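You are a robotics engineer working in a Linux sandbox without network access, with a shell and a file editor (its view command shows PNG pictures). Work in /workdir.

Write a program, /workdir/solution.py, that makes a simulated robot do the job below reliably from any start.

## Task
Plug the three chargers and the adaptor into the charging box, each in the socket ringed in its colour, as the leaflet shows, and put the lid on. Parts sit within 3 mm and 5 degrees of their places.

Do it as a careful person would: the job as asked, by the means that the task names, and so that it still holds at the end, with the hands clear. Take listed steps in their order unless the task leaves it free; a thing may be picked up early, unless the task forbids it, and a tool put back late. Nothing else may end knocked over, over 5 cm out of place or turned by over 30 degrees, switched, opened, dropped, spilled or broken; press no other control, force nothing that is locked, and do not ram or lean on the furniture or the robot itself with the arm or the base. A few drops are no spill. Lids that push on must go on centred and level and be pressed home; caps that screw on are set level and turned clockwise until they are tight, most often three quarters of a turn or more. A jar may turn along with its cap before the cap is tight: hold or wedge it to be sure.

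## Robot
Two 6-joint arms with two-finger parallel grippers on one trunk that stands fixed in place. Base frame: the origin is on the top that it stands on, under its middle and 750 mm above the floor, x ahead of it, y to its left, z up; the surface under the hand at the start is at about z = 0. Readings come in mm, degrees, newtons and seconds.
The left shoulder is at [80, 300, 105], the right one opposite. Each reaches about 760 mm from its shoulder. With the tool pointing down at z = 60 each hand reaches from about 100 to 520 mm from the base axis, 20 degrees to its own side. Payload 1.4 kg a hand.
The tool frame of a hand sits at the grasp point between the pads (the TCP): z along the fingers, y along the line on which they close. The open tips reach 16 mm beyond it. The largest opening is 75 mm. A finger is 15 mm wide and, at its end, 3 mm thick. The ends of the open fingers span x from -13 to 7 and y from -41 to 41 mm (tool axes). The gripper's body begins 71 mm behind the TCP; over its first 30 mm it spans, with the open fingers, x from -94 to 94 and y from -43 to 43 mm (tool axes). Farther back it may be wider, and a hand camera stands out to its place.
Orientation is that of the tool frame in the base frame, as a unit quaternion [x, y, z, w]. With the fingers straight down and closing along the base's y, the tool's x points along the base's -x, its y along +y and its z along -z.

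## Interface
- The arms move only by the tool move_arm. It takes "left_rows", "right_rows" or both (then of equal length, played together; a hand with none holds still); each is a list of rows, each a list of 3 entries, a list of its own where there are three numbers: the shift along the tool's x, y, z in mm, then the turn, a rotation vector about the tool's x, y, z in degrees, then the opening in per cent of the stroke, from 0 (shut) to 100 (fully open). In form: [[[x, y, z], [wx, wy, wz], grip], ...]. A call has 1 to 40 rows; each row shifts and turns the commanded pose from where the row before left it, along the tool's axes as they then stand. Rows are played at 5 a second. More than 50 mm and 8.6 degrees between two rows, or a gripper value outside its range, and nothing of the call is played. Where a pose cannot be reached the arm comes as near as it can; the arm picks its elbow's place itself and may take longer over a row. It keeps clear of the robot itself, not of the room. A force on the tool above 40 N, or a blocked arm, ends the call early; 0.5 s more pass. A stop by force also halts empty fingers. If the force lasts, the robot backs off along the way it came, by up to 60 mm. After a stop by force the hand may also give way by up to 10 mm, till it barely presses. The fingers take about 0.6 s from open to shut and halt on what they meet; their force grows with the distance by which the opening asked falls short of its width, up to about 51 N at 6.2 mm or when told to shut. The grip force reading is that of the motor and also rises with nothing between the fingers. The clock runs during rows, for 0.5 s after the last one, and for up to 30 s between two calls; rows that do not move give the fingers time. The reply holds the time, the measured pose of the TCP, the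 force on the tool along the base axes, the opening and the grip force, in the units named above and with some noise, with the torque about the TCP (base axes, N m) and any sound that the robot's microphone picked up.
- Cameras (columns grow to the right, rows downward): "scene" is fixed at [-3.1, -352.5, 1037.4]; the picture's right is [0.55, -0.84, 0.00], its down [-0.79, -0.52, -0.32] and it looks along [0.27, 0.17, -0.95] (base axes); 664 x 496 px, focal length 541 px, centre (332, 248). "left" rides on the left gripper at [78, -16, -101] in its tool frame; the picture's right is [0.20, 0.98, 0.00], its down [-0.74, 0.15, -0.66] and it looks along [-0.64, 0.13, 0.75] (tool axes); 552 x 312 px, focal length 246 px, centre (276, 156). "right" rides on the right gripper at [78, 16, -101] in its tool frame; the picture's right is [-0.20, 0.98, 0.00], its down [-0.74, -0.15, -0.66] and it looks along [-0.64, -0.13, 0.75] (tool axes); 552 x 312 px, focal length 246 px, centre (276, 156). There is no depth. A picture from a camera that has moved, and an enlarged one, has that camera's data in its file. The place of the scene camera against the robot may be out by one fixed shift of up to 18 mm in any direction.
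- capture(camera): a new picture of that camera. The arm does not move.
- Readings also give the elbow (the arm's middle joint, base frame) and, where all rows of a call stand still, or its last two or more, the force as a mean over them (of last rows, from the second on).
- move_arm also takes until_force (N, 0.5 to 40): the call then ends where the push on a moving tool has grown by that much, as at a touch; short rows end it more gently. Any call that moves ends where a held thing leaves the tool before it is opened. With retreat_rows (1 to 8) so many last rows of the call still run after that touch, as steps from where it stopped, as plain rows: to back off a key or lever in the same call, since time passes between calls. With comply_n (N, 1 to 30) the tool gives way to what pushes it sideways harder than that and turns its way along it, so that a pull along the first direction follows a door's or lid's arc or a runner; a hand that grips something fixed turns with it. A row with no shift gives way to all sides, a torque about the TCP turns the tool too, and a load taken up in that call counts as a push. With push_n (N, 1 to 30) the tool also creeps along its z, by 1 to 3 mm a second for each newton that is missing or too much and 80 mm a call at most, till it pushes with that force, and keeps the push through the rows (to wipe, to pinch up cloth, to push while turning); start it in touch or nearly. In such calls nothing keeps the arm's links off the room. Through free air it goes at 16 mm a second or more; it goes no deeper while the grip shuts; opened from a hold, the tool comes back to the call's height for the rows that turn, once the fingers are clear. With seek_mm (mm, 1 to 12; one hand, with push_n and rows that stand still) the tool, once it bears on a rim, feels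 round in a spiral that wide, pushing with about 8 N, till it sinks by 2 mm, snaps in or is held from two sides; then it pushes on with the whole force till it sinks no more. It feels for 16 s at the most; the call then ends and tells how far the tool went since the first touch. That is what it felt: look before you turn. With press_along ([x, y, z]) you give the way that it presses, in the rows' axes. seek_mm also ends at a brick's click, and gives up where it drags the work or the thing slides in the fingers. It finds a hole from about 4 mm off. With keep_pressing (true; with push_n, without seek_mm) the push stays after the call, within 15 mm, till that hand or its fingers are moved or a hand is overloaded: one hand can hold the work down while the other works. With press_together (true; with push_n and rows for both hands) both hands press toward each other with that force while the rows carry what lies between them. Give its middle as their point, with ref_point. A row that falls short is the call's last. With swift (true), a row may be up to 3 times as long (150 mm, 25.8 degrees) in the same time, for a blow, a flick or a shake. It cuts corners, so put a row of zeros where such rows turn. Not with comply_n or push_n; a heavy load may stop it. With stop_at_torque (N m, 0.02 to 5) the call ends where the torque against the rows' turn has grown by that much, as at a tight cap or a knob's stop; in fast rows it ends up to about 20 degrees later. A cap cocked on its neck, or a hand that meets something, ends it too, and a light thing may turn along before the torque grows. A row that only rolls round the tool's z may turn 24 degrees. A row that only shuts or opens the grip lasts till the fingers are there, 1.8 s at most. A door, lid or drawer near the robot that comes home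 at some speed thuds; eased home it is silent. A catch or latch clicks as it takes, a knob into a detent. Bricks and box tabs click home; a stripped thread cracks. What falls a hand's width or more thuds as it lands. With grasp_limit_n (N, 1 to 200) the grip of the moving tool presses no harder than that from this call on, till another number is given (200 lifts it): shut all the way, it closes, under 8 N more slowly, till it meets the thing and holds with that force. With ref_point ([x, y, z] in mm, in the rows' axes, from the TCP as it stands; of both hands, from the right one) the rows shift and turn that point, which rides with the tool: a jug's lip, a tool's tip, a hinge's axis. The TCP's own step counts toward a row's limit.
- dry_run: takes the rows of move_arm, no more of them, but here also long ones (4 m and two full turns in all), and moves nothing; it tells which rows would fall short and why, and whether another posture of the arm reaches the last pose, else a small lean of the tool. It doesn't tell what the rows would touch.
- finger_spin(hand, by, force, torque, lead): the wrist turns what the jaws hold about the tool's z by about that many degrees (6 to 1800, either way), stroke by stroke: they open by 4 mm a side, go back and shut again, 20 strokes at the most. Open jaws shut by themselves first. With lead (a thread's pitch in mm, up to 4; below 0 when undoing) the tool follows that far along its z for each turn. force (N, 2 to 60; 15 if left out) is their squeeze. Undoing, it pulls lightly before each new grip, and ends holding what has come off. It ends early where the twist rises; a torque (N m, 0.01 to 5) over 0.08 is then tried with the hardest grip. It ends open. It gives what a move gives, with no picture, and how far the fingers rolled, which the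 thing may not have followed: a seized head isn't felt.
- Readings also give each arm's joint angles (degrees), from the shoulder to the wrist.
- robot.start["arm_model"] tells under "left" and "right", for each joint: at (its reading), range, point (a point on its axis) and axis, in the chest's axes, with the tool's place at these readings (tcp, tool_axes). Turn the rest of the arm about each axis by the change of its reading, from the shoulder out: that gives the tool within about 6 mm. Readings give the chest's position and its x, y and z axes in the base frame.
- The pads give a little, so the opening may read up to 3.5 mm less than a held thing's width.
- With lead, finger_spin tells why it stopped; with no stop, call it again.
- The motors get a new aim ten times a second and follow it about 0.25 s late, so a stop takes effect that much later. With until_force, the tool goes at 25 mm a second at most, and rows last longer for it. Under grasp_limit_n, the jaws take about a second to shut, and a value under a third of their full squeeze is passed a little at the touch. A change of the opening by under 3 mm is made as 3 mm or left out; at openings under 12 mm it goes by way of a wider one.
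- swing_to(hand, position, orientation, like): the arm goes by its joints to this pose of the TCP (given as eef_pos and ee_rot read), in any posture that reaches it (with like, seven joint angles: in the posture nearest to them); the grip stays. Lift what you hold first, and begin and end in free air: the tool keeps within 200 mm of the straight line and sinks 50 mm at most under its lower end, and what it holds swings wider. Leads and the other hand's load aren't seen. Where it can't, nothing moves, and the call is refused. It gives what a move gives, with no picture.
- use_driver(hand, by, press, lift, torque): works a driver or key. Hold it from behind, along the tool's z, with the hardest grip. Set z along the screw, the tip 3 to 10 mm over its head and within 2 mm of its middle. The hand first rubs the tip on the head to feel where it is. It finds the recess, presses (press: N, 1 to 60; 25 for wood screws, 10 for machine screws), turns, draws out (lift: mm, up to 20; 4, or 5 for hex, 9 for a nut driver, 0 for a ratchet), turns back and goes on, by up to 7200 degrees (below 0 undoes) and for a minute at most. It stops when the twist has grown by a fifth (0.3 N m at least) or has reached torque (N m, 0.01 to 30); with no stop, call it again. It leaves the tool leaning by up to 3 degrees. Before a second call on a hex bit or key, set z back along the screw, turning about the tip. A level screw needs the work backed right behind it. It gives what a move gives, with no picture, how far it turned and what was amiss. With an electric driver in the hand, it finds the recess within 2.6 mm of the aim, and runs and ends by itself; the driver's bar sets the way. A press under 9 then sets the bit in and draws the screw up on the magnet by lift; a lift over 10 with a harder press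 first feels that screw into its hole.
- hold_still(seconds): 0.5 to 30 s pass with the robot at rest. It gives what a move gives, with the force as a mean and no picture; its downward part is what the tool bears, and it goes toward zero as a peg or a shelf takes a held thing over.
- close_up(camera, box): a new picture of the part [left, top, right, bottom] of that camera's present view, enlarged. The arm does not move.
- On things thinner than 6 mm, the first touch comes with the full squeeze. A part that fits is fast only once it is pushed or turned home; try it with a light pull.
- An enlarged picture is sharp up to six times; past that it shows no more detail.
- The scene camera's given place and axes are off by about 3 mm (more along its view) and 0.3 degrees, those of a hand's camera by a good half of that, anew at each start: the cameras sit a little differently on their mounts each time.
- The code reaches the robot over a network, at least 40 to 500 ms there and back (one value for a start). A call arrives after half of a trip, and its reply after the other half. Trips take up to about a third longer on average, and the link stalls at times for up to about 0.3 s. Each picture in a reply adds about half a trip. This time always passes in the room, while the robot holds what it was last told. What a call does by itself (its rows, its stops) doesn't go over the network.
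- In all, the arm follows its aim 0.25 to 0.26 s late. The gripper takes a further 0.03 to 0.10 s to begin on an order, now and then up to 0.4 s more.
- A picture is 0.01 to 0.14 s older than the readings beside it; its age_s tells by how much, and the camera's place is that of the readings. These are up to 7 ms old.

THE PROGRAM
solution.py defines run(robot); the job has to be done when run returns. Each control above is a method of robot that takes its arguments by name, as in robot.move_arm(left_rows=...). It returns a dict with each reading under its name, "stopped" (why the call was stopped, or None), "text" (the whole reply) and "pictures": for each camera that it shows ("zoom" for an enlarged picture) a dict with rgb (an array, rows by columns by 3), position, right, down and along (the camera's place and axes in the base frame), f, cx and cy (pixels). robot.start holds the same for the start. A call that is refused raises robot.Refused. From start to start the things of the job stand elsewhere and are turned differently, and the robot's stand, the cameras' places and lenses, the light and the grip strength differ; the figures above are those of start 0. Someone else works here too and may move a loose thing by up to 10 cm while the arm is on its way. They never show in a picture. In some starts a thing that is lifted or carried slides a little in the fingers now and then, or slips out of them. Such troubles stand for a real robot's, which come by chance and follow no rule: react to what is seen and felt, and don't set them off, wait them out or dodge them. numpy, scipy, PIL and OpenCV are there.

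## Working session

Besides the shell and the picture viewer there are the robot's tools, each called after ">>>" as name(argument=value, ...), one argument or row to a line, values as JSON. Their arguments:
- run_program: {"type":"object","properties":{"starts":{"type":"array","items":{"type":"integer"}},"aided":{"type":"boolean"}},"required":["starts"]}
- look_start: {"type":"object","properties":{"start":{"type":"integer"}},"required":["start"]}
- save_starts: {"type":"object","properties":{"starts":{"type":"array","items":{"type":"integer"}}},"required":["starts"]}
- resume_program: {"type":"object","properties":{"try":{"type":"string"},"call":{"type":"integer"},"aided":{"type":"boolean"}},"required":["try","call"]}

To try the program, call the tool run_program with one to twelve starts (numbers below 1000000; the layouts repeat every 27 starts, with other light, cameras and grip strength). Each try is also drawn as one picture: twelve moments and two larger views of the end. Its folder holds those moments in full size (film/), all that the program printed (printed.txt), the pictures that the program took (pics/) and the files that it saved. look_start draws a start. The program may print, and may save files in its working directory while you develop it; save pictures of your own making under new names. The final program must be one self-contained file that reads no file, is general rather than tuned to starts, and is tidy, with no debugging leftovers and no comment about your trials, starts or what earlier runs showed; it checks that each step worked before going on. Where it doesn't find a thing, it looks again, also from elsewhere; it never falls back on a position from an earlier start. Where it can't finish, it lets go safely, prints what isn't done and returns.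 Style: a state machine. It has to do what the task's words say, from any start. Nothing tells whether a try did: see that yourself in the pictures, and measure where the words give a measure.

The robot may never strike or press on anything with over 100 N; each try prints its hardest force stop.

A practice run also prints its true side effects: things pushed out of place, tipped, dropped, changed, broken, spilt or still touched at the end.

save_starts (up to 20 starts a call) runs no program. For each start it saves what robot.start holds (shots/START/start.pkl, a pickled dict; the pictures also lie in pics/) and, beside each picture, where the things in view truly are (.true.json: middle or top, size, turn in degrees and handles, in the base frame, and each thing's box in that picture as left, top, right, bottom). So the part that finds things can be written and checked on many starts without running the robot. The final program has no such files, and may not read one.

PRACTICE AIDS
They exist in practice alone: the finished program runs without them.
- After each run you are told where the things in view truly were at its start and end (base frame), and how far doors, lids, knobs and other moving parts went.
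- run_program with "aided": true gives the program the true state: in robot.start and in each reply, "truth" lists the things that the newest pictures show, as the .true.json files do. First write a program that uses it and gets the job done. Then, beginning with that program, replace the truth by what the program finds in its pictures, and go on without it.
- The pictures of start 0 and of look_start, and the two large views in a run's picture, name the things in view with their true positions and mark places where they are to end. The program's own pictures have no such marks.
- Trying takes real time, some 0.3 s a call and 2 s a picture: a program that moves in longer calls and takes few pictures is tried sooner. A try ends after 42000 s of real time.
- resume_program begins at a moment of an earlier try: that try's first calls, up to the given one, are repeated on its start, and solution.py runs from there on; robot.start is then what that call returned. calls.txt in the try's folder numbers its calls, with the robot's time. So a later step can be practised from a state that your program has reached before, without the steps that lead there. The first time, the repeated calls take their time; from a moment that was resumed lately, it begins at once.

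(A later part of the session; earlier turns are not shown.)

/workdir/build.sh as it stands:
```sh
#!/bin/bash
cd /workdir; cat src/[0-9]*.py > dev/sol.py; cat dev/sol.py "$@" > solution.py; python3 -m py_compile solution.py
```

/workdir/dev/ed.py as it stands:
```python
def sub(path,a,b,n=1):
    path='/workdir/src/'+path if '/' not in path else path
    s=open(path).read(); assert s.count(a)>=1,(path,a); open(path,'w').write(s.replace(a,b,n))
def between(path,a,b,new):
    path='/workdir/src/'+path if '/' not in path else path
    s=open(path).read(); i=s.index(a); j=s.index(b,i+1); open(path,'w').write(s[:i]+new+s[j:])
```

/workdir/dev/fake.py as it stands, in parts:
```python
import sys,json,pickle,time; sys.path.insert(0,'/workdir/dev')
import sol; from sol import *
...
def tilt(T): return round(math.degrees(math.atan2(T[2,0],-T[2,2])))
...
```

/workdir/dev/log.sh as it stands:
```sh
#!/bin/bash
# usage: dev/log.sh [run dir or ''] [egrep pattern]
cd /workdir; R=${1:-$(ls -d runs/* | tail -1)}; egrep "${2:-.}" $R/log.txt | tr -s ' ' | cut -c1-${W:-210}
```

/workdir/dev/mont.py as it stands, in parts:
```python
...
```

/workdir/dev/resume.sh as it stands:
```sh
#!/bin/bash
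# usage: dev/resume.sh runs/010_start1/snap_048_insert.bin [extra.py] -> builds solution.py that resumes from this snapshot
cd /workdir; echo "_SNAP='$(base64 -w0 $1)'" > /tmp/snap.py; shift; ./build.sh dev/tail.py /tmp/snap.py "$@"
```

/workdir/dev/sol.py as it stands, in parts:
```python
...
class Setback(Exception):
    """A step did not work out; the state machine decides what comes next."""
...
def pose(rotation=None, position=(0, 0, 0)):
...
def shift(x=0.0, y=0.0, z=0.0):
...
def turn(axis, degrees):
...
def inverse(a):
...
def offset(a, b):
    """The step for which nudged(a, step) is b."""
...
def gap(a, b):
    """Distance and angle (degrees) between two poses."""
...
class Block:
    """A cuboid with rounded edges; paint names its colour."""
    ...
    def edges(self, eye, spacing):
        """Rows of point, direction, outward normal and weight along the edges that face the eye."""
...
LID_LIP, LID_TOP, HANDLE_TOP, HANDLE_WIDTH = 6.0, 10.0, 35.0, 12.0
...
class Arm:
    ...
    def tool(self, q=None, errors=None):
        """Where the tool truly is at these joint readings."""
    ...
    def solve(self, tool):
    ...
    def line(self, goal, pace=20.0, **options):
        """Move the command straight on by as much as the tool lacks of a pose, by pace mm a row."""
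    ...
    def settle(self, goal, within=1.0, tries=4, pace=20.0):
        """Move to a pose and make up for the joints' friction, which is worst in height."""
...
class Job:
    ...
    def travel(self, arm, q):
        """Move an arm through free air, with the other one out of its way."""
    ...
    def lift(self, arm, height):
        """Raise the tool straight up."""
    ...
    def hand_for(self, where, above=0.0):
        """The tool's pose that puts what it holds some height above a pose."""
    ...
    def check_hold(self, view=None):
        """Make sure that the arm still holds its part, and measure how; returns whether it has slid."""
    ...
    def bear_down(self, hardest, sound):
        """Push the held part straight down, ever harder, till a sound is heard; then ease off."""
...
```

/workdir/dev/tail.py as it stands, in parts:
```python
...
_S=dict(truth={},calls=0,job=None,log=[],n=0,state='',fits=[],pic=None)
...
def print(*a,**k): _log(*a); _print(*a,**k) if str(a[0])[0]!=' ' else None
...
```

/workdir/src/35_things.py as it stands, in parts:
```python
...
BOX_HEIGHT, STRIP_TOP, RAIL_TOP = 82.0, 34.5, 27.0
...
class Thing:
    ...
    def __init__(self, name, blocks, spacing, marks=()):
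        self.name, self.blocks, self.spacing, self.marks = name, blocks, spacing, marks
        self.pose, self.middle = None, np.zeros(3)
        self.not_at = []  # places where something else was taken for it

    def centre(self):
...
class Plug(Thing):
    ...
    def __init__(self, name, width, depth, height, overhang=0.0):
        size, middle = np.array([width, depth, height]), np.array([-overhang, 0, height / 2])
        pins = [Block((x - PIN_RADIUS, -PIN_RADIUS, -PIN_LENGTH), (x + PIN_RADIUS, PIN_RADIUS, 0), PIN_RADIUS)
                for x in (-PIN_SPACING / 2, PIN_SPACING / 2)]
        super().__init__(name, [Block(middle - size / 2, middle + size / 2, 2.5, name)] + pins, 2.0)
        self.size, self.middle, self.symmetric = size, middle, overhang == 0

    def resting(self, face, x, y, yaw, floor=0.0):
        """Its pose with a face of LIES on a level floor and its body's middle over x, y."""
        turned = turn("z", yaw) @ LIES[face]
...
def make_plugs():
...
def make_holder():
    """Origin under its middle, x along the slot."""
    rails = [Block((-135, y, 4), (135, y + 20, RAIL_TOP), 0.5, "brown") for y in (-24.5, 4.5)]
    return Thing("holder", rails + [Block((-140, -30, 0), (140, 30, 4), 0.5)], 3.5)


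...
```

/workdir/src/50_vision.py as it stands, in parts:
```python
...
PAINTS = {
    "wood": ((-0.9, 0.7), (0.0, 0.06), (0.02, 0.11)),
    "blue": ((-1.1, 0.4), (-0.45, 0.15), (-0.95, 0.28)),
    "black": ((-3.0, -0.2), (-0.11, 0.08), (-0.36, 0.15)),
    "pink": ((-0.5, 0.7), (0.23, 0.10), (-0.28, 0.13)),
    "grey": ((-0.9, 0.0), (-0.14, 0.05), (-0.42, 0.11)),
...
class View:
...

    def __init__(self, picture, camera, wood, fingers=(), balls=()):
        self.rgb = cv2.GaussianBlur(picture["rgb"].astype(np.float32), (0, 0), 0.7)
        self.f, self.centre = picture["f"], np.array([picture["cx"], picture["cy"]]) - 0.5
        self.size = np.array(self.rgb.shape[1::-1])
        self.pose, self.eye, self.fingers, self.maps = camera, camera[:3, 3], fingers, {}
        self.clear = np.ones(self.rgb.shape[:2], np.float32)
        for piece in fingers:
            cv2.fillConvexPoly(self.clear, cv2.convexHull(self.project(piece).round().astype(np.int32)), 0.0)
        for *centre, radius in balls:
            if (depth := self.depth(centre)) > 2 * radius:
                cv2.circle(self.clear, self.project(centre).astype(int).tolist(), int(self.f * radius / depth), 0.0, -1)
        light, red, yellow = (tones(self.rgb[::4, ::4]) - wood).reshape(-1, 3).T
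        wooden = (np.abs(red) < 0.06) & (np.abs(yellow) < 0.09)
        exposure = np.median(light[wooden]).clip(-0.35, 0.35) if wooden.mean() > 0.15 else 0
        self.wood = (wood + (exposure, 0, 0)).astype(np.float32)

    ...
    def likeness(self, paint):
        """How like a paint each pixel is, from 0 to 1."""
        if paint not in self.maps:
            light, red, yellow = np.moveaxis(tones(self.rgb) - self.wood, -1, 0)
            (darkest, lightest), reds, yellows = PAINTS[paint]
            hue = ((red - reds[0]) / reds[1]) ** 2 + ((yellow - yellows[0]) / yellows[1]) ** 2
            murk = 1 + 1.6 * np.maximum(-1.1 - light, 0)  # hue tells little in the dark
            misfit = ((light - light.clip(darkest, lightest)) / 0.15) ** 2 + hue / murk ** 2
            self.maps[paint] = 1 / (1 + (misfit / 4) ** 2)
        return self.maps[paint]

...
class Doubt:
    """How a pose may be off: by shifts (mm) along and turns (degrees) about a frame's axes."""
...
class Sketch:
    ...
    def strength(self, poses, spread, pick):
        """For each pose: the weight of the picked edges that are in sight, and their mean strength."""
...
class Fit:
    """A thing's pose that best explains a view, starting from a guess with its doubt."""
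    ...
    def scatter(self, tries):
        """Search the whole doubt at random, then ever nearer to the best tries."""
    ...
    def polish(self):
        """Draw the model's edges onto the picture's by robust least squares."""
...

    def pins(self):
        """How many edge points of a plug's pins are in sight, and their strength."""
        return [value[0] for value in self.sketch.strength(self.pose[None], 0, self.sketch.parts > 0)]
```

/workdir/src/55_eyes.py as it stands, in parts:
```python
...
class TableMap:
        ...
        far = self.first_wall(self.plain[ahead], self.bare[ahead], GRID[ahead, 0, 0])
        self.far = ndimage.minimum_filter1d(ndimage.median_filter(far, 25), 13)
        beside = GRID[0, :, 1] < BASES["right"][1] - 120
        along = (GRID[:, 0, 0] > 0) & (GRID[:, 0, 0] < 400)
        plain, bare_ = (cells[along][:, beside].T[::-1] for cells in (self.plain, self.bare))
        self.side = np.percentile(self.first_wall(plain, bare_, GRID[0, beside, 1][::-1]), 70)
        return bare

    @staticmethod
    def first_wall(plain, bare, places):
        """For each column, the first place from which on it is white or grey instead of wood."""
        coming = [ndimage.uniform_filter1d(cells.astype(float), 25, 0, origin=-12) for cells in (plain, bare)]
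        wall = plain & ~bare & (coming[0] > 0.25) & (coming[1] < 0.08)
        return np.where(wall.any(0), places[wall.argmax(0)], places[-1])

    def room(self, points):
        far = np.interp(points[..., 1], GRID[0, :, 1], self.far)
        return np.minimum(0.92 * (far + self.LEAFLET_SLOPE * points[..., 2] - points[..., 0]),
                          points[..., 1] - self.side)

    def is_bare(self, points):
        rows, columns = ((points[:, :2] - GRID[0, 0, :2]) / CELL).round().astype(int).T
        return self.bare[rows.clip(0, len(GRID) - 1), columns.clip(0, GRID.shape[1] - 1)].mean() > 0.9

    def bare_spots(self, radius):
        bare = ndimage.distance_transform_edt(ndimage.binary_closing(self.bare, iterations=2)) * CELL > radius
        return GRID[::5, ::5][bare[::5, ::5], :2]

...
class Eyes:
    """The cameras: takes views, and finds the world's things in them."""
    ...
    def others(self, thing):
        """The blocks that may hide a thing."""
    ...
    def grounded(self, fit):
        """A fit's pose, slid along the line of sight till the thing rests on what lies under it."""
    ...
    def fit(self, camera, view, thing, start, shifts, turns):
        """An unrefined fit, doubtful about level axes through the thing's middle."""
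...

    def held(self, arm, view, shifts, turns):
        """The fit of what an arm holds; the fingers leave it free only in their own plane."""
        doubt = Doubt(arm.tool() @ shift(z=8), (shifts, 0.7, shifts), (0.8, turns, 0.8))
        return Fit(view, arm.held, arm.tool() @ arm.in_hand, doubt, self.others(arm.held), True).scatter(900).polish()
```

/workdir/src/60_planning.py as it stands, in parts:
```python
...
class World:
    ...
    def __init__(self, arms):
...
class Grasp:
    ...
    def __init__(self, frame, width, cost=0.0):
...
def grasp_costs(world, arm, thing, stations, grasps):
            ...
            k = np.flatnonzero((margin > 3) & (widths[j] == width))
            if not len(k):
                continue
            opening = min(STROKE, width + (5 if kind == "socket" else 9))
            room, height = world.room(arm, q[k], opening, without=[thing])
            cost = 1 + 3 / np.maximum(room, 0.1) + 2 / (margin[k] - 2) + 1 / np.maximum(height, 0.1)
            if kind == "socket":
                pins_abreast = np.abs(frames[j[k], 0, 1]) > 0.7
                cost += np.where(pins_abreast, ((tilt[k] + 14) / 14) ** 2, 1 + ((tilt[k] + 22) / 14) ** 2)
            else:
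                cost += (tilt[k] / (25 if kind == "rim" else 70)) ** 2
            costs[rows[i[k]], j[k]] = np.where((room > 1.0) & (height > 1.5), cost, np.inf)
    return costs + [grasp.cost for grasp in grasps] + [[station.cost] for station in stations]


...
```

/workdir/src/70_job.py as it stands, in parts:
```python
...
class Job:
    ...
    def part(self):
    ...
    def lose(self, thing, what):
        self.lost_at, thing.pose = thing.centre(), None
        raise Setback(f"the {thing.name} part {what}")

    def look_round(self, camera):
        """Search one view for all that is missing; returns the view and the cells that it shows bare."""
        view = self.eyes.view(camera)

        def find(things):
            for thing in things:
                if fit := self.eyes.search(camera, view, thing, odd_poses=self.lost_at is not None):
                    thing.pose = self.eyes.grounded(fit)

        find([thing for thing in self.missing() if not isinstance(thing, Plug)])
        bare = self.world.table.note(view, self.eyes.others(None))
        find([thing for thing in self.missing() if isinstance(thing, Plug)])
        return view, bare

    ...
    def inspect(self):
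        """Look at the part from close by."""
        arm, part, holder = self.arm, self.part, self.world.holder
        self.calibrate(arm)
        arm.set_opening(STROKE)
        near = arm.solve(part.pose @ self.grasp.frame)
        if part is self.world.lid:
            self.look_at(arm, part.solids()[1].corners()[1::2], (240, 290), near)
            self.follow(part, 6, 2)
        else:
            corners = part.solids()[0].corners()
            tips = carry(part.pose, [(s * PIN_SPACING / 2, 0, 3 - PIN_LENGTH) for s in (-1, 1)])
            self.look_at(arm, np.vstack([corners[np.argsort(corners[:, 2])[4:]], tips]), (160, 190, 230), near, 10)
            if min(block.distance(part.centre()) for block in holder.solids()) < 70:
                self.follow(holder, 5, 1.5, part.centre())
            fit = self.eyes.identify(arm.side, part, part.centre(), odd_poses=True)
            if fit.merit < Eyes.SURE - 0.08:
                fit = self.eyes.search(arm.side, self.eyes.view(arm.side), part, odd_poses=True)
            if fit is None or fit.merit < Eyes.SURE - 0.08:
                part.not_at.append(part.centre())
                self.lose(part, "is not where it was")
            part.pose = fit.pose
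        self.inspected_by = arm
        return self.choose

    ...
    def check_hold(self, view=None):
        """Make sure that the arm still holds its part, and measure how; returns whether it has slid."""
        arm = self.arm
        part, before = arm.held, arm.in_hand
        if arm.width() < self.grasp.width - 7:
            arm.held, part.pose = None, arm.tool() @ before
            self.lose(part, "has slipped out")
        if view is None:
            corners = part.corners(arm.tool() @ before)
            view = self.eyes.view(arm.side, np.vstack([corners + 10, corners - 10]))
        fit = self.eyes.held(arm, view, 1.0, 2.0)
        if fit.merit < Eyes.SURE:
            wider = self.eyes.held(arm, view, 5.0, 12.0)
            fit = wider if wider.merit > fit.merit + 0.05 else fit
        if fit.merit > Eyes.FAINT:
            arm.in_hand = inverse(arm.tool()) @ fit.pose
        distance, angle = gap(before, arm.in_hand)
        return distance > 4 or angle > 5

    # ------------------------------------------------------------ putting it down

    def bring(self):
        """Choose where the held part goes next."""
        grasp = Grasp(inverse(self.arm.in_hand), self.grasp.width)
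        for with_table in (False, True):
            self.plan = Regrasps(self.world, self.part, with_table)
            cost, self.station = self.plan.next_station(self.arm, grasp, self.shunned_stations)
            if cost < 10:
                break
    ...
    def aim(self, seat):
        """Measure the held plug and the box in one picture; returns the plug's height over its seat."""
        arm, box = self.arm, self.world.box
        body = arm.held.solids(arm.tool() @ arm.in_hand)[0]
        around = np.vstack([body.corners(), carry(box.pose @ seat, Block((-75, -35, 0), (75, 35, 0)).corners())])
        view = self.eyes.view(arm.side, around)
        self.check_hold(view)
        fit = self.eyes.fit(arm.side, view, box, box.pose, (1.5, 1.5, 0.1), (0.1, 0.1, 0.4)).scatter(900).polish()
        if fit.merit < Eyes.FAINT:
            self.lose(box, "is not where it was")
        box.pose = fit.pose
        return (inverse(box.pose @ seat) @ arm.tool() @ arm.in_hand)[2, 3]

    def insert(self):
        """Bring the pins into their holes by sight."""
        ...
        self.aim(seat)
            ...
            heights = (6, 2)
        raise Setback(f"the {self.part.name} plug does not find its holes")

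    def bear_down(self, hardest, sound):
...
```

```bash
cd /workdir && python3 - <<'E'
import sys; sys.path.insert(0,'/workdir/dev')
from ed import *
sub('35_things.py','''    rails = [Block((-135, y, 4), (135, y + 20, RAIL_TOP), 0.5, "brown") for y in (-24.5, 4.5)]''','''    rails = [Block((-140, y, 4), (140, y + 20, RAIL_TOP), 0.5, "brown") for y in (-24.25, 4.25)]''')
sub('35_things.py','''        self.size, self.middle, self.symmetric = size, middle, overhang == 0
''','''        self.size, self.middle, self.symmetric = size, middle, overhang == 0
        self.end_for_end = shift(-2 * overhang) @ turn("z", 180)  # leaves its body as it is
        self.trust = 0.0  # in which end has the pins
''')
sub('35_things.py','''        self.pose, self.middle = None, np.zeros(3)
''','''        self.pose, self.last_pose, self.middle = None, None, np.zeros(3)
''')
# shade
sub('50_vision.py','''    def __init__(self, picture, camera, wood, fingers=(), balls=()):''','''    def __init__(self, picture, camera, wood, fingers=(), balls=()):''')
sub('50_vision.py','''            (darkest, lightest), reds, yellows = PAINTS[paint]
''','''            (darkest, lightest), reds, yellows = PAINTS[paint]
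            darkest -= 0.8 * bool(self.fingers)  # a hand shades what its camera sees
''')
sub('50_vision.py','''    def pins(self):''','''    def edges(self):
        """The weight of the edges in sight, and their strength."""
        return [value[0] for value in self.sketch.strength(self.pose[None], 0, slice(None))]

    def pins(self):''')
sub('55_eyes.py','''    def held(self, arm, view, shifts, turns):
        """The fit of what an arm holds; the fingers leave it free only in their own plane."""
        doubt = Doubt(arm.tool() @ shift(z=8), (shifts, 0.7, shifts), (0.8, turns, 0.8))
        return Fit(view, arm.held, arm.tool() @ arm.in_hand, doubt, self.others(arm.held), True).scatter(900).polish()
''','''    def held(self, arm, view, shifts, turns):
        """The fit of what an arm holds; the fingers leave it free only in their own plane."""
        doubt = Doubt(arm.tool() @ shift(z=8), (shifts, 0.7, shifts), (0.8, turns, 0.8))
        return Fit(view, arm.held, arm.tool() @ arm.in_hand, doubt, self.others(arm.held), True).scatter(900).polish()

    @staticmethod
    def sign_of_pins(fit):
        """Above 0 where a held plug's pins are at the end that its fit has them, below 0 where they are not."""
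        other = Fit(fit.view, fit.thing, fit.pose @ fit.thing.end_for_end, fit.doubt, fit.others, True)
        return sum(sign * (strength - 0.4) for sign, (count, strength) in ((1, fit.pins()), (-1, other.pins()))
                   if count > 12)
''')
sub('60_planning.py','''                cost += np.where(pins_abreast, ((tilt[k] + 14) / 14) ** 2, 1 + ((tilt[k] + 22) / 14) ** 2)
''','''                pins_hidden = frames[j[k], 0, 0] * thing.middle[0] > 8
                cost += np.where(pins_abreast, ((tilt[k] + 14) / 14) ** 2, 1 + ((tilt[k] + 22) / 14) ** 2) + pins_hidden
''')
sub('70_job.py','''        self.lost_at, thing.pose = thing.centre(), None
''','''        self.lost_at, thing.last_pose, thing.pose = thing.centre(), thing.pose, None
''')
sub('70_job.py','''                    thing.pose = self.eyes.grounded(fit)

        find(''','''                    self.found(thing, fit, self.eyes.grounded(fit))

        find(''')
sub('70_job.py','''    def look_round(self, camera):''','''    @staticmethod
    def found(thing, fit, where):
        """Take over a thing's new pose; a plug whose pins are hidden stays the way round that it was."""
        before = thing.last_pose if thing.pose is None else thing.pose
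        if isinstance(thing, Plug) and not thing.symmetric:
            if fit.pins()[0] > 20:
                thing.trust = 0.6
            elif before is not None:
                where = min((where, where @ thing.end_for_end), key=lambda option: gap(option, before)[1])
        thing.pose = where

    def look_round(self, camera):''')
sub('70_job.py','''            part.pose = fit.pose
        self.inspected_by''','''            self.found(part, fit, fit.pose)
        self.inspected_by''')
sub('70_job.py','''            arm.in_hand = inverse(arm.tool()) @ fit.pose
        distance''','''            arm.in_hand = inverse(arm.tool()) @ fit.pose
            if isinstance(part, Plug) and not part.symmetric:
                self.weigh_ends(self.eyes.sign_of_pins(fit))
        distance''')
sub('70_job.py','''    # ------------------------------------------------------------ putting it down
''','''    def weigh_ends(self, sign):
        """Add to or take from the trust in which way round the held plug is."""
        arm = self.arm
        arm.held.trust = min(arm.held.trust + sign, 0.8)
        if arm.held.trust < -0.1:
            arm.held.trust, arm.in_hand = -arm.held.trust, arm.in_hand @ arm.held.end_for_end

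    # ------------------------------------------------------------ putting it down
''')
sub('70_job.py','''        if fit.merit < Eyes.FAINT:
            self.lose(box, "is not where it was")
        box.pose = fit.pose
''','''        weight, strength = fit.edges()
        if weight > 15 and strength < 0.5:
            self.lose(box, "is not where it was")
        box.pose = fit.pose
''')
sub('70_job.py','''        raise Setback(f"the {self.part.name} plug does not find its holes")
''','''        if not self.part.symmetric:
            self.weigh_ends(-0.5)
        raise Setback(f"the {self.part.name} plug does not find its holes")
''')
E
cat > /tmp/p.py <<'E'
def _patch(job):
    for t,n in ((job.world.holder,make_holder()),(job.world.plugs[-1],make_plugs()[3])):
        P=t.pose; t.__dict__.update(n.__dict__); t.pose=P
    job.world.plugs[-1].trust=.6
    for t in (job.world.box,job.world.lid): t.last_pose=None
E
dev/resume.sh runs/021_start1/snap_306_choose.bin /tmp/p.py
```

```text
(no output)
```

>>> resume_program(
  try="021_start1",
  call=306,
  aided=true,
)

```text
start 1: the program ran to its end; ended at 751 s after 78 calls; force stops 0; side effects: none; picture: runs/022_start1/film.png
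truly, at the start (base frame, mm): blue charger middle [458.0, -254.0, 35.0], turned -174.0 degrees; black charger middle [141.0, 32.0, 17.0], turned 17.0 degrees; pink charger middle [149.0, -67.0, 14.0], turned 107.0 degrees; grey adaptor middle [381.0, 46.0, 20.0], turned -68.0 degrees; charging box lid middle [338.0, 211.0, 18.0], turned 178.0 degrees; battery cover middle [350.0, 350.0, 8.0], turned -105.0 degrees; charger holder middle [343.0, -267.0, 14.0], turned -84.0 degrees; camera body middle [337.0, 434.0, 18.0], turned -78.0 degrees; charging box cord middle [543.0, -248.0, 21.0]; camera battery middle [230.0, 360.0, 14.0], turned -15.0 degrees; charging box plug middle [687.0, -320.0, 160.0], turned -90.0 degrees; charging box middle [270.0, -20.0, 41.0], turned -90.0 degrees; leaflet middle [598.0, 35.0, 133.0], turned -89.0 degrees; leaflet middle [559.0, 590.0, 133.0], turned -90.0 degrees
truly, at the end (base frame, mm): charging box lid middle [270.0, -19.0, 94.0], turned 90.0 degrees; steel thumb nut middle [225.0, 450.0, 8.0], turned 90.0 degrees; camera battery middle [230.0, 360.0, 14.0], turned -15.0 degrees; charger holder middle [343.0, -269.0, 14.0], turned -84.0 degrees; camera body middle [337.0, 434.0, 18.0], turned -78.0 degrees; battery cover middle [350.0, 350.0, 8.0], turned -105.0 degrees; charging box cord middle [543.0, -248.0, 21.0]; charging box middle [270.0, -20.0, 41.0], turned -90.0 degrees; leaflet middle [559.0, 590.0, 133.0], turned -90.0 degrees; charging box plug middle [687.0, -320.0, 160.0], turned -90.0 degrees
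```

```bash
cd /workdir && W=200 dev/log.sh runs/022_start1 | egrep -v 'choose|survey' | awk -F'[][]' '$2>=318' | head -80
```

```text
[318] fit grey m0.68 sh0.63 st0.90 li0.96 ha0.07 pin0/0.00 moved [-0. -0.3 -0.3] [-0.1 0.1 -0.2] err [ 1.3 -0.4 -1.3]
[320] settle 2 [ 1.5 -0. 2. ] [-0.1 0. -0.1]
[323] held grey m0.66 sh0.71 st0.82 li0.95 ha0.00 pin0/0.00 moved [0.1 0.3 0.5] [ 0.1 -0.6 0. ] err [ 0.2 -0.6 -0.1] true [409.0, -263.0, 63.0] 1
[323] == bring t=635 real=24
[323] == insert socket [271. -87. 34.] tilt -21 q[ 42. -3. 31. 45. 16. -46.] t=635 real=25
[325] held grey m0.62 sh0.71 st0.79 li0.90 ha0.00 pin0/0.00 moved [ 0.1 0.3 -0.1] [ 0.3 -0.1 0.2] err [ 0.5 1.9 -0.9] true [272.0, -107.0, 117.0] 1
[325] fit box m0.40 sh0.14 st0.85 li0.99 moved [-0.7 0.5 0.5] [0.2 0.3 0.3] err [-0.3 1.1 -0.1]
[326] settle 1 [-0.3 0.2 -0.3] [ 0.1 0.5 -0.4]
[328] settle 2 [ 0.8 -0.8 -1.1] [-0.4 0.1 0.1]
[329] held grey m0.57 sh0.71 st0.73 li0.92 ha0.00 pin0/0.00 moved [ 0.1 -0.1 -0.1] [-0.3 -0.1 -0. ] err [ 0.9 0.8 -1.3] true [269.0, -103.0, 86.0] 1
[329] fit box m0.28 sh0.10 st0.77 li0.82 moved [ 0.1 -0.5 -0.3] [-0.1 0.1 -0.1] err [-0.2 0.6 -0.5]
[332] settle 3 [-1.2 1.4 0.4] [ 0.2 -0.2 0.2]
[333] held grey m0.54 sh0.60 st0.75 li0.89 ha0.00 pin0/0.00 moved [-0.1 0.1 0.4] [0.2 0.1 0.1] err [ 0.8 1.1 -0.7] true [271.0, -106.0, 74.0] 1
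[333] held grey m0.54 sh0.60 st0.75 li0.89 ha0.00 pin0/0.00 moved [-0.1 0. 0.4] [0.2 0.1 0.1] err [ 0.7 1.1 -0.6] true [271.0, -106.0, 74.0] 1
[333] fit box m0.29 sh0.08 st0.76 li0.99 moved [ 0.2 -0.5 -0.5] [-0.1 0.1 0. ] err [-0. 0.1 -0.9]
[336] settle 3 [0.3 0.3 1.7] [0.1 0.1 0.1]
[337] held grey m0.51 sh0.56 st0.71 li0.91 ha0.00 pin0/0.00 moved [ 0. -0.2 -0.2] [-0.3 -0. -0. ] err [-0.4 1.7 -0.7] true [271.0, -106.0, 66.0] 1
[337] held grey m0.50 sh0.56 st0.72 li0.90 ha0.00 pin0/0.00 moved [ 0. -0.4 -0.1] [-1.1 -0. -0.1] err [-0.4 1.6 -0.4] true [271.0, -106.0, 66.0] 1
[337] fit box m0.29 sh0.09 st0.74 li0.99 moved [-1.4 0.7 -0.5] [-0.2 -0. 0.3] err [-1.4 0.8 -1.4]
[338] settle 1 [-0.1 0.4 -1.5] [ 0.2 -0. 0.2]
[339] move {'until_force': 10} [-0.8 -1.1 5.3] [-0.5 0.7 -0.3] []
[340] held grey m0.47 sh0.45 st0.69 li0.97 ha0.00 pin0/0.00 moved [-0.1 0.1 0.1] [-0.1 0. 0.1] err [ 0.7 1.3 -1.2] true [270.0, -104.0, 52.0] 1
[340] held grey m0.50 sh0.45 st0.72 li0.97 ha0.00 pin0/0.00 moved [-0.1 0.4 -0.1] [-0.6 0. 0.1] err [ 0.7 1.7 -1.2] true [270.0, -104.0, 52.0] 1
[340] fit box m0.21 sh0.08 st0.73 li0.68 moved [ 0.2 -0.4 -0.3] [ 0. -0. 0.1] err [-1.2 0.4 -1.7]
[340] == push_home t=662 real=58
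[342] move {} [-1. 0. 16.2] [ 1.9 -0.1 -0.8] []
[343] move {} [-0.9 1.3 20.7] [ 1.2 -2. -0.9] ['heard: snap']
[348] fit grey m0.49 sh0.43 st0.90 li0.98 ha0.36 pin0/0.00 moved [ 0.4 0.9 -0.7] [ 0.1 0.2 -0.2] err [ 1. 1.5 -1.3]
[348] seated? True [ 0.4 0.9 -0.7]
[348] == next_part t=677 real=75
[348] == inspect t=677 real=75
[352] fit lid m0.60 sh0.97 st0.84 li0.64 moved [-0. -1.6 0.4] [-0.2 -0.1 -0.2] err [0. 0. 0.4]
[352] == sight_box t=687 real=81
[355] settle 2 [-1.3 -1.1 1. ] [-0.3 -0.1 0.4]
[356] fit box m0.43 sh0.26 st0.79 li0.92 moved [-0.8 -1.6 1.9] [-0.1 0.1 -0.7] err [-2. -1.3 0.3]
[356] == take lid left w12.0 tilt -8 q[-18. 7. 28. 44. 2. -17.] t=696 real=87
[359] fit lid m0.61 sh0.65 st0.80 li0.92 moved [2.7 2.4 0. ] [-0.1 -0.4 0.3] err [2.7 2.5 0.5]
[360] settle 1 [-0. -1. 1.4] [-0.3 -0.1 -0.3]
[361] move {'until_force': 14} [0. 0.5 1.2] [-0.1 -0.3 -0.1] []
[362] fit lid m0.61 sh0.63 st0.81 li0.91 moved [-0.2 -0.4 0.1] [ 0.1 -0.1 0.1] err [2.5 2. 0.5]
[363] settle 1 [ 0.1 -0.6 -0. ] [ 0.2 0. -0.1]
[366] held lid m0.55 sh0.56 st0.76 li0.93 moved [-0.4 0.5 0.7] [-0.1 0.2 -0.2] err [ 2. 1.7 23.8] true [334.0, 215.0, 40.0] 2
[366] held lid m0.55 sh0.56 st0.76 li0.93 moved [-0.5 0.5 0.8] [-0.1 0.2 -0.2] err [ 1.9 1.7 23.9] true [334.0, 215.0, 40.0] 2
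[366] == bring t=713 real=98
[366] == cover rim [269. -21. 76.] tilt -9 q[-60. 24. -13. 67. -4. 28.] t=713 real=99
[368] held lid m0.53 sh0.56 st0.74 li0.91 moved [-0.1 -0. 0.1] [-0.2 0.1 0. ] err [ -0.3 -1. 127.9] true [271.0, -19.0, 145.0] 1
[368] held lid m0.53 sh0.56 st0.74 li0.91 moved [-0.1 -0. 0.1] [-0.2 0.1 0. ] err [ -0.3 -1. 127.9] true [271.0, -19.0, 145.0] 1
[369] settle 1 [-1.3 0.6 -0.8] [-0.3 0.2 0. ]
[370] held lid m0.53 sh0.55 st0.76 li0.88 moved [-0.1 -0.1 -0. ] [ 0.1 -0. -0. ] err [ -0.2 -0.3 102. ] true [270.0, -21.0, 119.0] 0
[370] held lid m0.53 sh0.55 st0.76 li0.88 moved [-0.1 -0.1 -0. ] [ 0. -0. -0.] err [ -0.2 -0.3 102. ] true [270.0, -21.0, 119.0] 0
[374] settle 4 [-0.7 1.1 -2.3] [ 0.7 0.4 -0.1]
[375] move {'until_force': 10} [ 1.2 -0.3 -1.4] [0.1 0.1 0.5] []
[375] lid down [ 0.8 -0.5 3.9 -0. -0. -0. ]
[377] move {} [ 0.2 0.1 11.2] [-2.4 -1.9 0.3] []
[378] move {} [-0.8 0.5 19.9] [-3.8 -2. 0.2] []
[379] move {} [ 0.5 -0.7 24.7] [-1.3 -0.3 0.5] []
[380] lid pressed [ 0.5 1.2 0.5 -0. -0. -0. ] 
[383] == next_part t=745 real=134
[383] == finish t=745 real=134
[384] == report t=751 real=137
```

View /workdir/runs/022_start1/film.png

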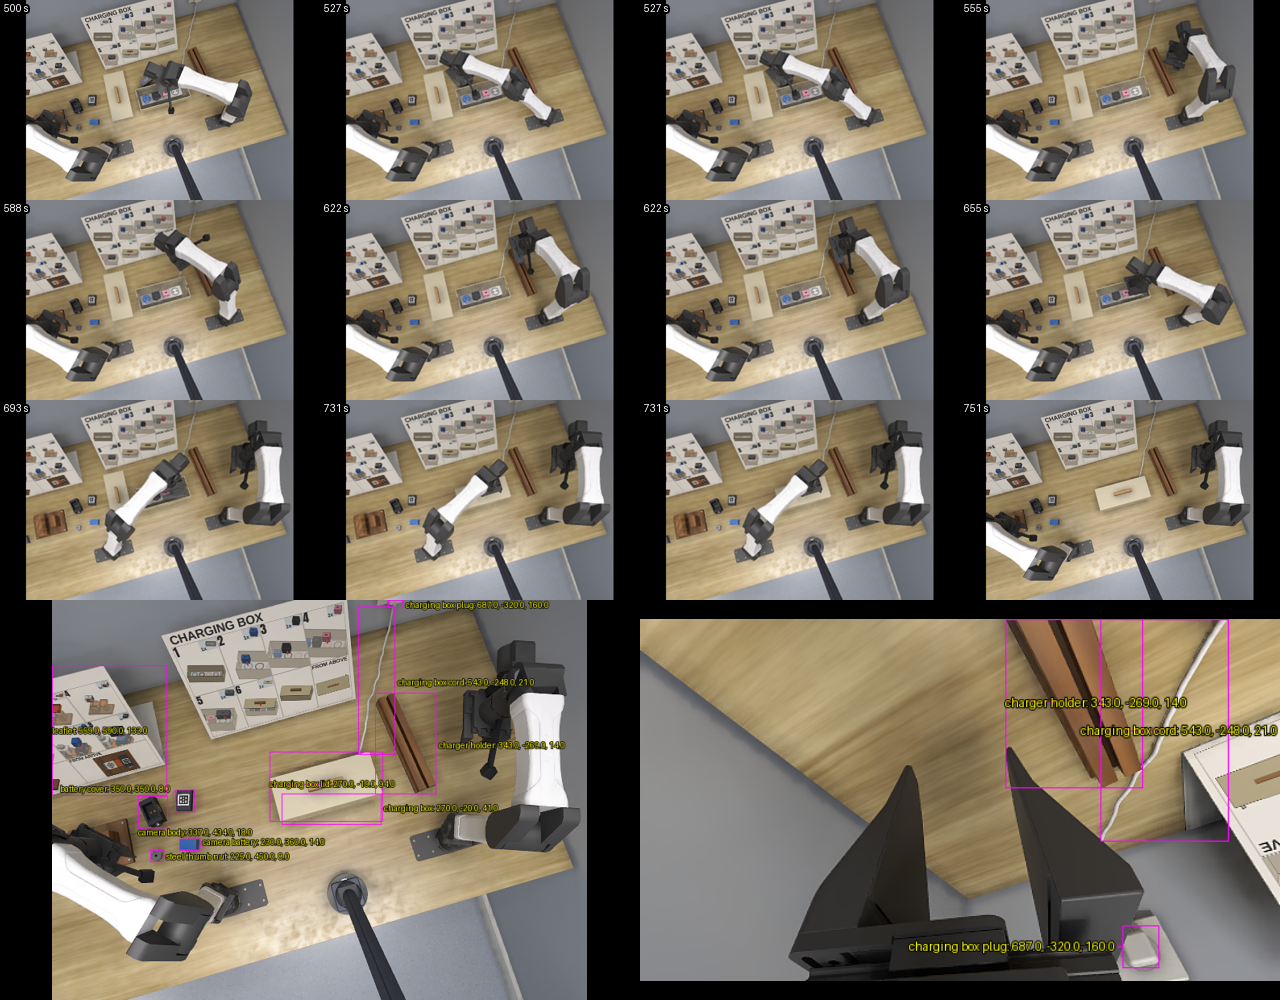

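```bash
cd /workdir && cp -r src /tmp/src_ok1 && cat > /tmp/p.py <<'E'
def _patch(job):
    def exp():
        arm,where=job.arm,job.station.pose
        job.travel(arm,arm.solve(job.hand_for(where,30)))
        for dx,dy,yaw in ((0,0,0),(2,0,0),(3,0,0),(4.5,0,0),(-2,0,0),(-3,0,0),(-4.5,0,0),(0,3,0),(0,-3,0),(0,5,0),(0,0,2)):
            w=shift(dx,dy)@where@turn('z',yaw)
            arm.settle(job.hand_for(w,LID_LIP+8),.6,4,5)
            job.check_hold(); t0=_S['truth']['charging box lid']; a=offset(where,arm.tool()@arm.in_hand)
            arm.line(job.hand_for(w,-3),3,until_force=10); b=offset(where,arm.tool()@arm.in_hand)
            job.bear_down(16,'xx'); c=offset(where,arm.tool()@arm.in_hand); job.check_hold(); t=_S['truth']['charging box lid']; bx=_S['truth']['charging box']['centre']
            print(' EXP',dx,dy,yaw,'above',a[:3],t0['centre'],'down',b[:3],'pressed',c[:3],np.degrees(c[3:]),t['centre'],t['yaw'],t['tilt'],bx)
            job.lift(arm,20)
    return exp
E
dev/resume.sh runs/022_start1/snap_366_cover.bin /tmp/p.py
```

```text
(no output)
```

>>> resume_program(
  try="022_start1",
  call=60,
  aided=true,
)

```text
start 1: the program ran to its end; ended at 985 s after 471 calls; force stops 0; side effects: none; picture: runs/023_start1/film.png
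truly, at the start (base frame, mm): blue charger middle [458.0, -254.0, 35.0], turned -174.0 degrees; black charger middle [141.0, 32.0, 17.0], turned 17.0 degrees; pink charger middle [149.0, -67.0, 14.0], turned 107.0 degrees; grey adaptor middle [381.0, 46.0, 20.0], turned -68.0 degrees; charging box lid middle [338.0, 211.0, 18.0], turned 178.0 degrees; battery cover middle [350.0, 350.0, 8.0], turned -105.0 degrees; charger holder middle [343.0, -267.0, 14.0], turned -84.0 degrees; camera body middle [337.0, 434.0, 18.0], turned -78.0 degrees; charging box cord middle [543.0, -248.0, 21.0]; camera battery middle [230.0, 360.0, 14.0], turned -15.0 degrees; charging box plug middle [687.0, -320.0, 160.0], turned -90.0 degrees; charging box middle [270.0, -20.0, 41.0], turned -90.0 degrees; leaflet middle [598.0, 35.0, 133.0], turned -89.0 degrees; leaflet middle [559.0, 590.0, 133.0], turned -90.0 degrees
truly, at the end (base frame, mm): blue charger middle [303.0, 118.0, 58.0], turned 93.0 degrees; black charger middle [141.0, 32.0, 17.0], turned 17.0 degrees; pink charger middle [149.0, -67.0, 14.0], turned 107.0 degrees; grey adaptor middle [381.0, 46.0, 20.0], turned -68.0 degrees; charging box lid middle [338.0, 211.0, 18.0], turned 178.0 degrees; steel thumb nut middle [225.0, 450.0, 8.0], turned 90.0 degrees; camera battery middle [230.0, 360.0, 14.0], turned -15.0 degrees; charger holder middle [343.0, -267.0, 14.0], turned -84.0 degrees; camera body middle [337.0, 434.0, 18.0], turned -78.0 degrees; battery cover middle [350.0, 350.0, 8.0], turned -105.0 degrees; wrist cuff middle [235.0, 740.0, 44.0], turned -82.0 degrees; charging box cord middle [549.0, -233.0, 21.0]; leaflet middle [559.0, 590.0, 133.0], turned -90.0 degrees; charging box middle [280.0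, 8.0, 41.0], turned -87.0 degrees; camera bracket middle [356.0, 788.0, 9.0], turned -96.0 degrees; marker block middle [240.0, 835.0, 16.0], turned -100.0 degrees
setback exp the left arm cannot reach its aim; setback withdraw the lid part has slipped out; setback sight_box the box part is not where it was; setback sweep the box is not to be seen; setback sweep the box is not to be seen; setback sweep the box is not to be seen; setback sweep the box is not to be seen; setback sweep the box is not to be seen; setback sweep the box is not to be seen; setback sweep the box is not to be seen; setback sweep the box is not to be seen; Giving up: the box is not to be seen.
Not done: the lid part.
```

```bash
cd /workdir && head -3 runs/022_start1/calls.txt; tail -2 runs/022_start1/calls.txt; dev/log.sh '' 'EXP'
```

```text
1 0.2 s capture
2 4.0 s move_arm
3 6.7 s move_arm
383 744.8 s move_arm
384 750.7 s move_arm
```

>>> resume_program(
  try="022_start1",
  call=366,
  aided=true,
)

```text
start 1: the program ran to its end; ended at 801 s after 47 calls; force stops 0; side effects: none; picture: runs/024_start1/film.png
truly, at the start (base frame, mm): blue charger middle [458.0, -254.0, 35.0], turned -174.0 degrees; black charger middle [141.0, 32.0, 17.0], turned 17.0 degrees; pink charger middle [149.0, -67.0, 14.0], turned 107.0 degrees; grey adaptor middle [381.0, 46.0, 20.0], turned -68.0 degrees; charging box lid middle [338.0, 211.0, 18.0], turned 178.0 degrees; battery cover middle [350.0, 350.0, 8.0], turned -105.0 degrees; charger holder middle [343.0, -267.0, 14.0], turned -84.0 degrees; camera body middle [337.0, 434.0, 18.0], turned -78.0 degrees; charging box cord middle [543.0, -248.0, 21.0]; camera battery middle [230.0, 360.0, 14.0], turned -15.0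 degrees; charging box plug middle [687.0, -320.0, 160.0], turned -90.0 degrees; charging box middle [270.0, -20.0, 41.0], turned -90.0 degrees; leaflet middle [598.0, 35.0, 133.0], turned -89.0 degrees; leaflet middle [559.0, 590.0, 133.0], turned -90.0 degrees
truly, at the end (base frame, mm): charging box lid middle [270.0, -21.0, 94.0], turned 90.0 degrees; steel thumb nut middle [225.0, 450.0, 8.0], turned 90.0 degrees; camera battery middle [230.0, 360.0, 14.0], turned -15.0 degrees; charger holder middle [343.0, -269.0, 14.0], turned -84.0 degrees; camera body middle [337.0, 434.0, 18.0], turned -78.0 degrees; battery cover middle [350.0, 350.0, 8.0], turned -105.0 degrees; charging box cord middle [543.0, -248.0, 21.0]; charging box middle [270.0, -20.0, 41.0], turned -90.0 degrees; leaflet middle [559.0, 590.0, 133.0], turned -90.0 degrees; charging box plug middle [687.0, -320.0, 160.0], turned -90.0 degrees
setback exp the left arm was stopped on its way: stopped in row 6 (left hand): the held thing left the tool; the commanded pose is now the measured one; setback withdraw the lid part has slipped out;
```

```bash
cd /workdir && dev/log.sh '' 'EXP'
```

```text
(no output)
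```

```bash
cd /workdir && W=220 dev/log.sh '' | egrep -v 'choose' | head -60
```

```text
[366] == exp t=713 real=0
[367] move {} [-1. 0.9 -2. ] [ 0.3 -0.7 0.2] ['stopped in row 6 (left hand): the held thing left the tool; the commanded pose is now the measured one']
[367] !! SETBACK the left arm was stopped on its way: stopped in row 6 (left hand): the held thing left the tool; the commanded pose is now the measured one
[367] == withdraw t=714 real=2
[369] !! SETBACK the lid part has slipped out
[369] == withdraw t=716 real=4
[374] == survey t=723 real=8
[378] fit lid m0.80 sh1.00 st0.89 li0.93 moved [ 1.4 2. -2.8] [-0.5 -0.4 0. ] err [ 0.4 2. -2.8]
[378] == inspect t=729 real=14
[381] fit lid m0.68 sh0.97 st0.83 li0.83 moved [ 0.2 -1.4 0. ] [-0.2 -0.3 -0.2] err [-0.1 0.1 0. ]
[381] == sight_box t=736 real=19
[384] settle 2 [-0.1 0.6 2.4] [-0.5 -0. 0.2]
[385] fit box m0.42 sh0.27 st0.75 li0.93 moved [0.1 0.5 0.6] [ 0.2 0.1 -0.1] err [-2. -0.8 0.9]
[385] == take lid left w12.0 tilt -8 q[-17. 5. 30. 43. 2. -18.] t=746 real=25
[388] fit lid m0.61 sh0.65 st0.80 li0.93 moved [2.5 1.4 0.4] [-0.1 -0.3 0.2] err [2.4 1.5 0.4]
[389] settle 1 [0.2 0.5 1.4] [-0.2 -0. 0.1]
[390] move {'until_force': 14} [ 0.7 -0.5 1. ] [-0.1 -0.1 -0.6] []
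[391] fit lid m0.60 sh0.63 st0.81 li0.91 moved [-0.2 0.8 0.1] [ 0.2 -0.1 -0. ] err [2.2 2.3 0.6]
[391] settle 0 [ 0.2 0.5 -1.7] [ 0.1 0. -0. ]
[394] held lid m0.55 sh0.56 st0.76 li0.93 moved [0.1 0.5 0.1] [-0.1 0.1 -0.1] err [ 1.7 2.1 24.1] true [327.0, 219.0, 40.0] 2
[394] == bring t=761 real=37
[394] == cover rim [269. -21. 77.] tilt -8 q[-60. 25. -13. 68. -4. 28.] t=761 real=37
[396] held lid m0.54 sh0.55 st0.74 li0.95 moved [-0.1 -0.1 0. ] [-0.1 0.1 -0. ] err [ -0.6 -0.7 123.8] true [271.0, -18.0, 141.0] 1
[396] held lid m0.54 sh0.55 st0.74 li0.95 moved [-0.1 -0.1 0. ] [-0.1 0. 0. ] err [ -0.6 -0.7 123.8] true [271.0, -18.0, 141.0] 1
[397] settle 1 [-0.3 1.2 -1.9] [-0.1 0.2 0.2]
[398] held lid m0.54 sh0.56 st0.74 li0.94 moved [ 0. -0. -0.1] [ 0. 0. -0.1] err [ -0.8 -0.7 103.6] true [270.0, -21.0, 121.0] 0
[398] held lid m0.54 sh0.55 st0.74 li0.94 moved [ 0. -0. -0.2] [ 0. 0. -0.1] err [ -0.8 -0.7 103.6] true [270.0, -21.0, 121.0] 0
[402] settle 4 [-0. 0.8 -1.1] [0.4 0.1 0.1]
[403] move {'until_force': 10} [ 1.8 -1.6 -0.6] [1.8 0.5 0.2] []
[403] lid down [ 0.2 0.2 0.2 -0. -0. -0. ]
[405] move {} [ 0.7 -1.5 13.1] [ 1. 0.4 -0.5] []
[406] move {} [ 1.2 -2. 21.3] [ 1.1 0.5 -0.3] []
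[407] move {} [ 0. 0.8 21.7] [-2.3 -0.8 -0.8] []
[408] move {} [ 0.6 -0.3 25.5] [-1.7 -1.3 -0.3] []
[409] lid pressed [ 0. 0.4 -0.4 -0. -0. 0. ] 
[412] == next_part t=795 real=87
[412] == finish t=795 real=87
[413] == report t=800 real=91
```

```bash
cd /workdir && dev/resume.sh runs/024_start1/snap_394_cover.bin /tmp/p.py
```

```text
(no output)
```

>>> resume_program(
  try="024_start1",
  call=394,
  aided=true,
)

```text
start 1: the program ran to its end; ended at 965 s after 128 calls; force stops 0; side effects: cb lid is still touched; picture: runs/025_start1/film.png
truly, at the start (base frame, mm): blue charger middle [458.0, -254.0, 35.0], turned -174.0 degrees; black charger middle [141.0, 32.0, 17.0], turned 17.0 degrees; pink charger middle [149.0, -67.0, 14.0], turned 107.0 degrees; grey adaptor middle [381.0, 46.0, 20.0], turned -68.0 degrees; charging box lid middle [338.0, 211.0, 18.0], turned 178.0 degrees; battery cover middle [350.0, 350.0, 8.0], turned -105.0 degrees; charger holder middle [343.0, -267.0, 14.0], turned -84.0 degrees; camera body middle [337.0, 434.0, 18.0], turned -78.0 degrees; charging box cord middle [543.0, -248.0, 21.0]; camera battery middle [230.0, 360.0, 14.0], turned -15.0 degrees; charging box plug middle [687.0, -320.0, 160.0], turned -90.0 degrees; charging box middle [270.0, -20.0, 41.0], turned -90.0 degrees; leaflet middle [598.0, 35.0, 133.0], turned -89.0 degrees; leaflet middle [559.0, 590.0, 133.0], turned -90.0 degrees
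truly, at the end (base frame, mm): charging box lid middle [271.0, -22.0, 119.0], turned 92.0 degrees; charging box middle [270.0, -20.0, 41.0], turned -90.0 degrees; charger holder middle [343.0, -269.0, 14.0], turned -84.0 degrees; leaflet middle [598.0, 35.0, 133.0], turned -89.0 degrees; charging box cord middle [543.0, -248.0, 21.0]; battery cover middle [350.0, 350.0, 8.0], turned -105.0 degrees; camera battery middle [230.0, 360.0, 14.0], turned -15.0 degrees; charging box plug middle [687.0, -320.0, 160.0], turned -90.0 degrees
```

```bash
cd /workdir && dev/log.sh '' 'EXP'
```

```text
[406] EXP 0 0 0 above [ 0.6 -0.8 14. ] [269.0, -22.0, 108.0] down [ 1.8 -3.6 2.8] pressed [ 1.8 -3.4 2.4] [-1.3 -0.3 -0. ] [270.0, -24.0, 97.0] 90.0 1 [270.0, -20.0, 41.0]
[418] EXP 2 0 0 above [2. 0. 7.8] [272.0, -20.0, 101.0] down [ 4.1 -0.8 4.8] pressed [4.1 0.4 3.3] [-0.1 -1.3 -0.1] [272.0, -21.0, 97.0] 90.0 3 [270.0, -20.0, 41.0]
[427] EXP 3 0 0 above [ 2.6 -0.2 13.2] [271.0, -21.0, 107.0] down [ 1.8 0.5 -0.5] pressed [ 1.6 0.5 -0.8] [ 0.3 -0. -0.2] [270.0, -20.0, 94.0] 90.0 0 [270.0, -20.0, 41.0]
[439] EXP 4.5 0 0 above [ 4.1 0.8 10.3] [273.0, -21.0, 104.0] down [5.2 1.7 4.7] pressed [5.2 1.6 3.8] [-0.2 -1.1 -0.1] [273.0, -19.0, 98.0] 90.0 2 [270.0, -20.0, 41.0]
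[451] EXP -2 0 0 above [-2.8 -0.5 11.7] [267.0, -21.0, 105.0] down [-3.5 0.3 5.2] pressed [-3. 0.3 4. ] [-0.8 0.1 0.1] [267.0, -19.0, 98.0] 90.0 2 [270.0, -20.0, 41.0]
[462] EXP -3 0 0 above [-2.2 -0.1 13.9] [267.0, -21.0, 107.0] down [-3.3 1.3 6.1] pressed [-4. 0.9 4.8] [-0.9 0.1 0.3] [266.0, -19.0, 99.0] 90.0 0 [270.0, -20.0, 41.0]
[474] EXP -4.5 0 0 above [-5.2 0.6 12.2] [264.0, -19.0, 106.0] down [-4.3 0.4 6.4] pressed [-4.9 -0.1 4.7] [-1.1 0. 0.5] [265.0, -19.0, 99.0] 91.0 1 [270.0, -20.0, 41.0]
[486] EXP 0 3 0 above [ 0.8 3.7 13.2] [269.0, -17.0, 107.0] down [2.6 1.5 3.7] pressed [ 1.1 1.3 -0.4] [-0.6 0.1 0. ] [269.0, -19.0, 94.0] 90.0 0 [270.0, -20.0, 41.0]
[498] EXP 0 -3 0 above [-0.4 -1.6 10.6] [269.0, -22.0, 105.0] down [-0.2 -7.1 -0.3] pressed [ 0.3 -7. -0.7] [-0.6 -0.1 0.1] [270.0, -27.0, 94.0] 90.0 0 [270.0, -20.0, 41.0]
[510] EXP 0 5 0 above [ 1.1 5. 12.4] [269.0, -15.0, 106.0] down [0.8 5.2 2.8] pressed [-0.2 4.5 2. ] [-0.4 -0.3 0. ] [269.0, -15.0, 97.0] 90.0 1 [270.0, -20.0, 41.0]
[521] EXP 0 0 2 above [ 0.7 -0.9 16. ] [270.0, -21.0, 109.0] down [ 0.7 -2.2 5.7] pressed [ 0.5 -2.4 5.2] [-1.1 -0.4 2.1] [270.0, -21.0, 100.0] 92.0 0 [270.0, -20.0, 41.0]
```

```bash
cd /workdir; python3 dev/mont.py view/m.png 2 0.8 runs/024_start1/f385_fit_box.jpg runs/024_start1/f398_held_lid.jpg runs/022_start1/f333_fit_box.jpg runs/022_start1/f348_fit_grey.jpg
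```

```text
(no output)
```

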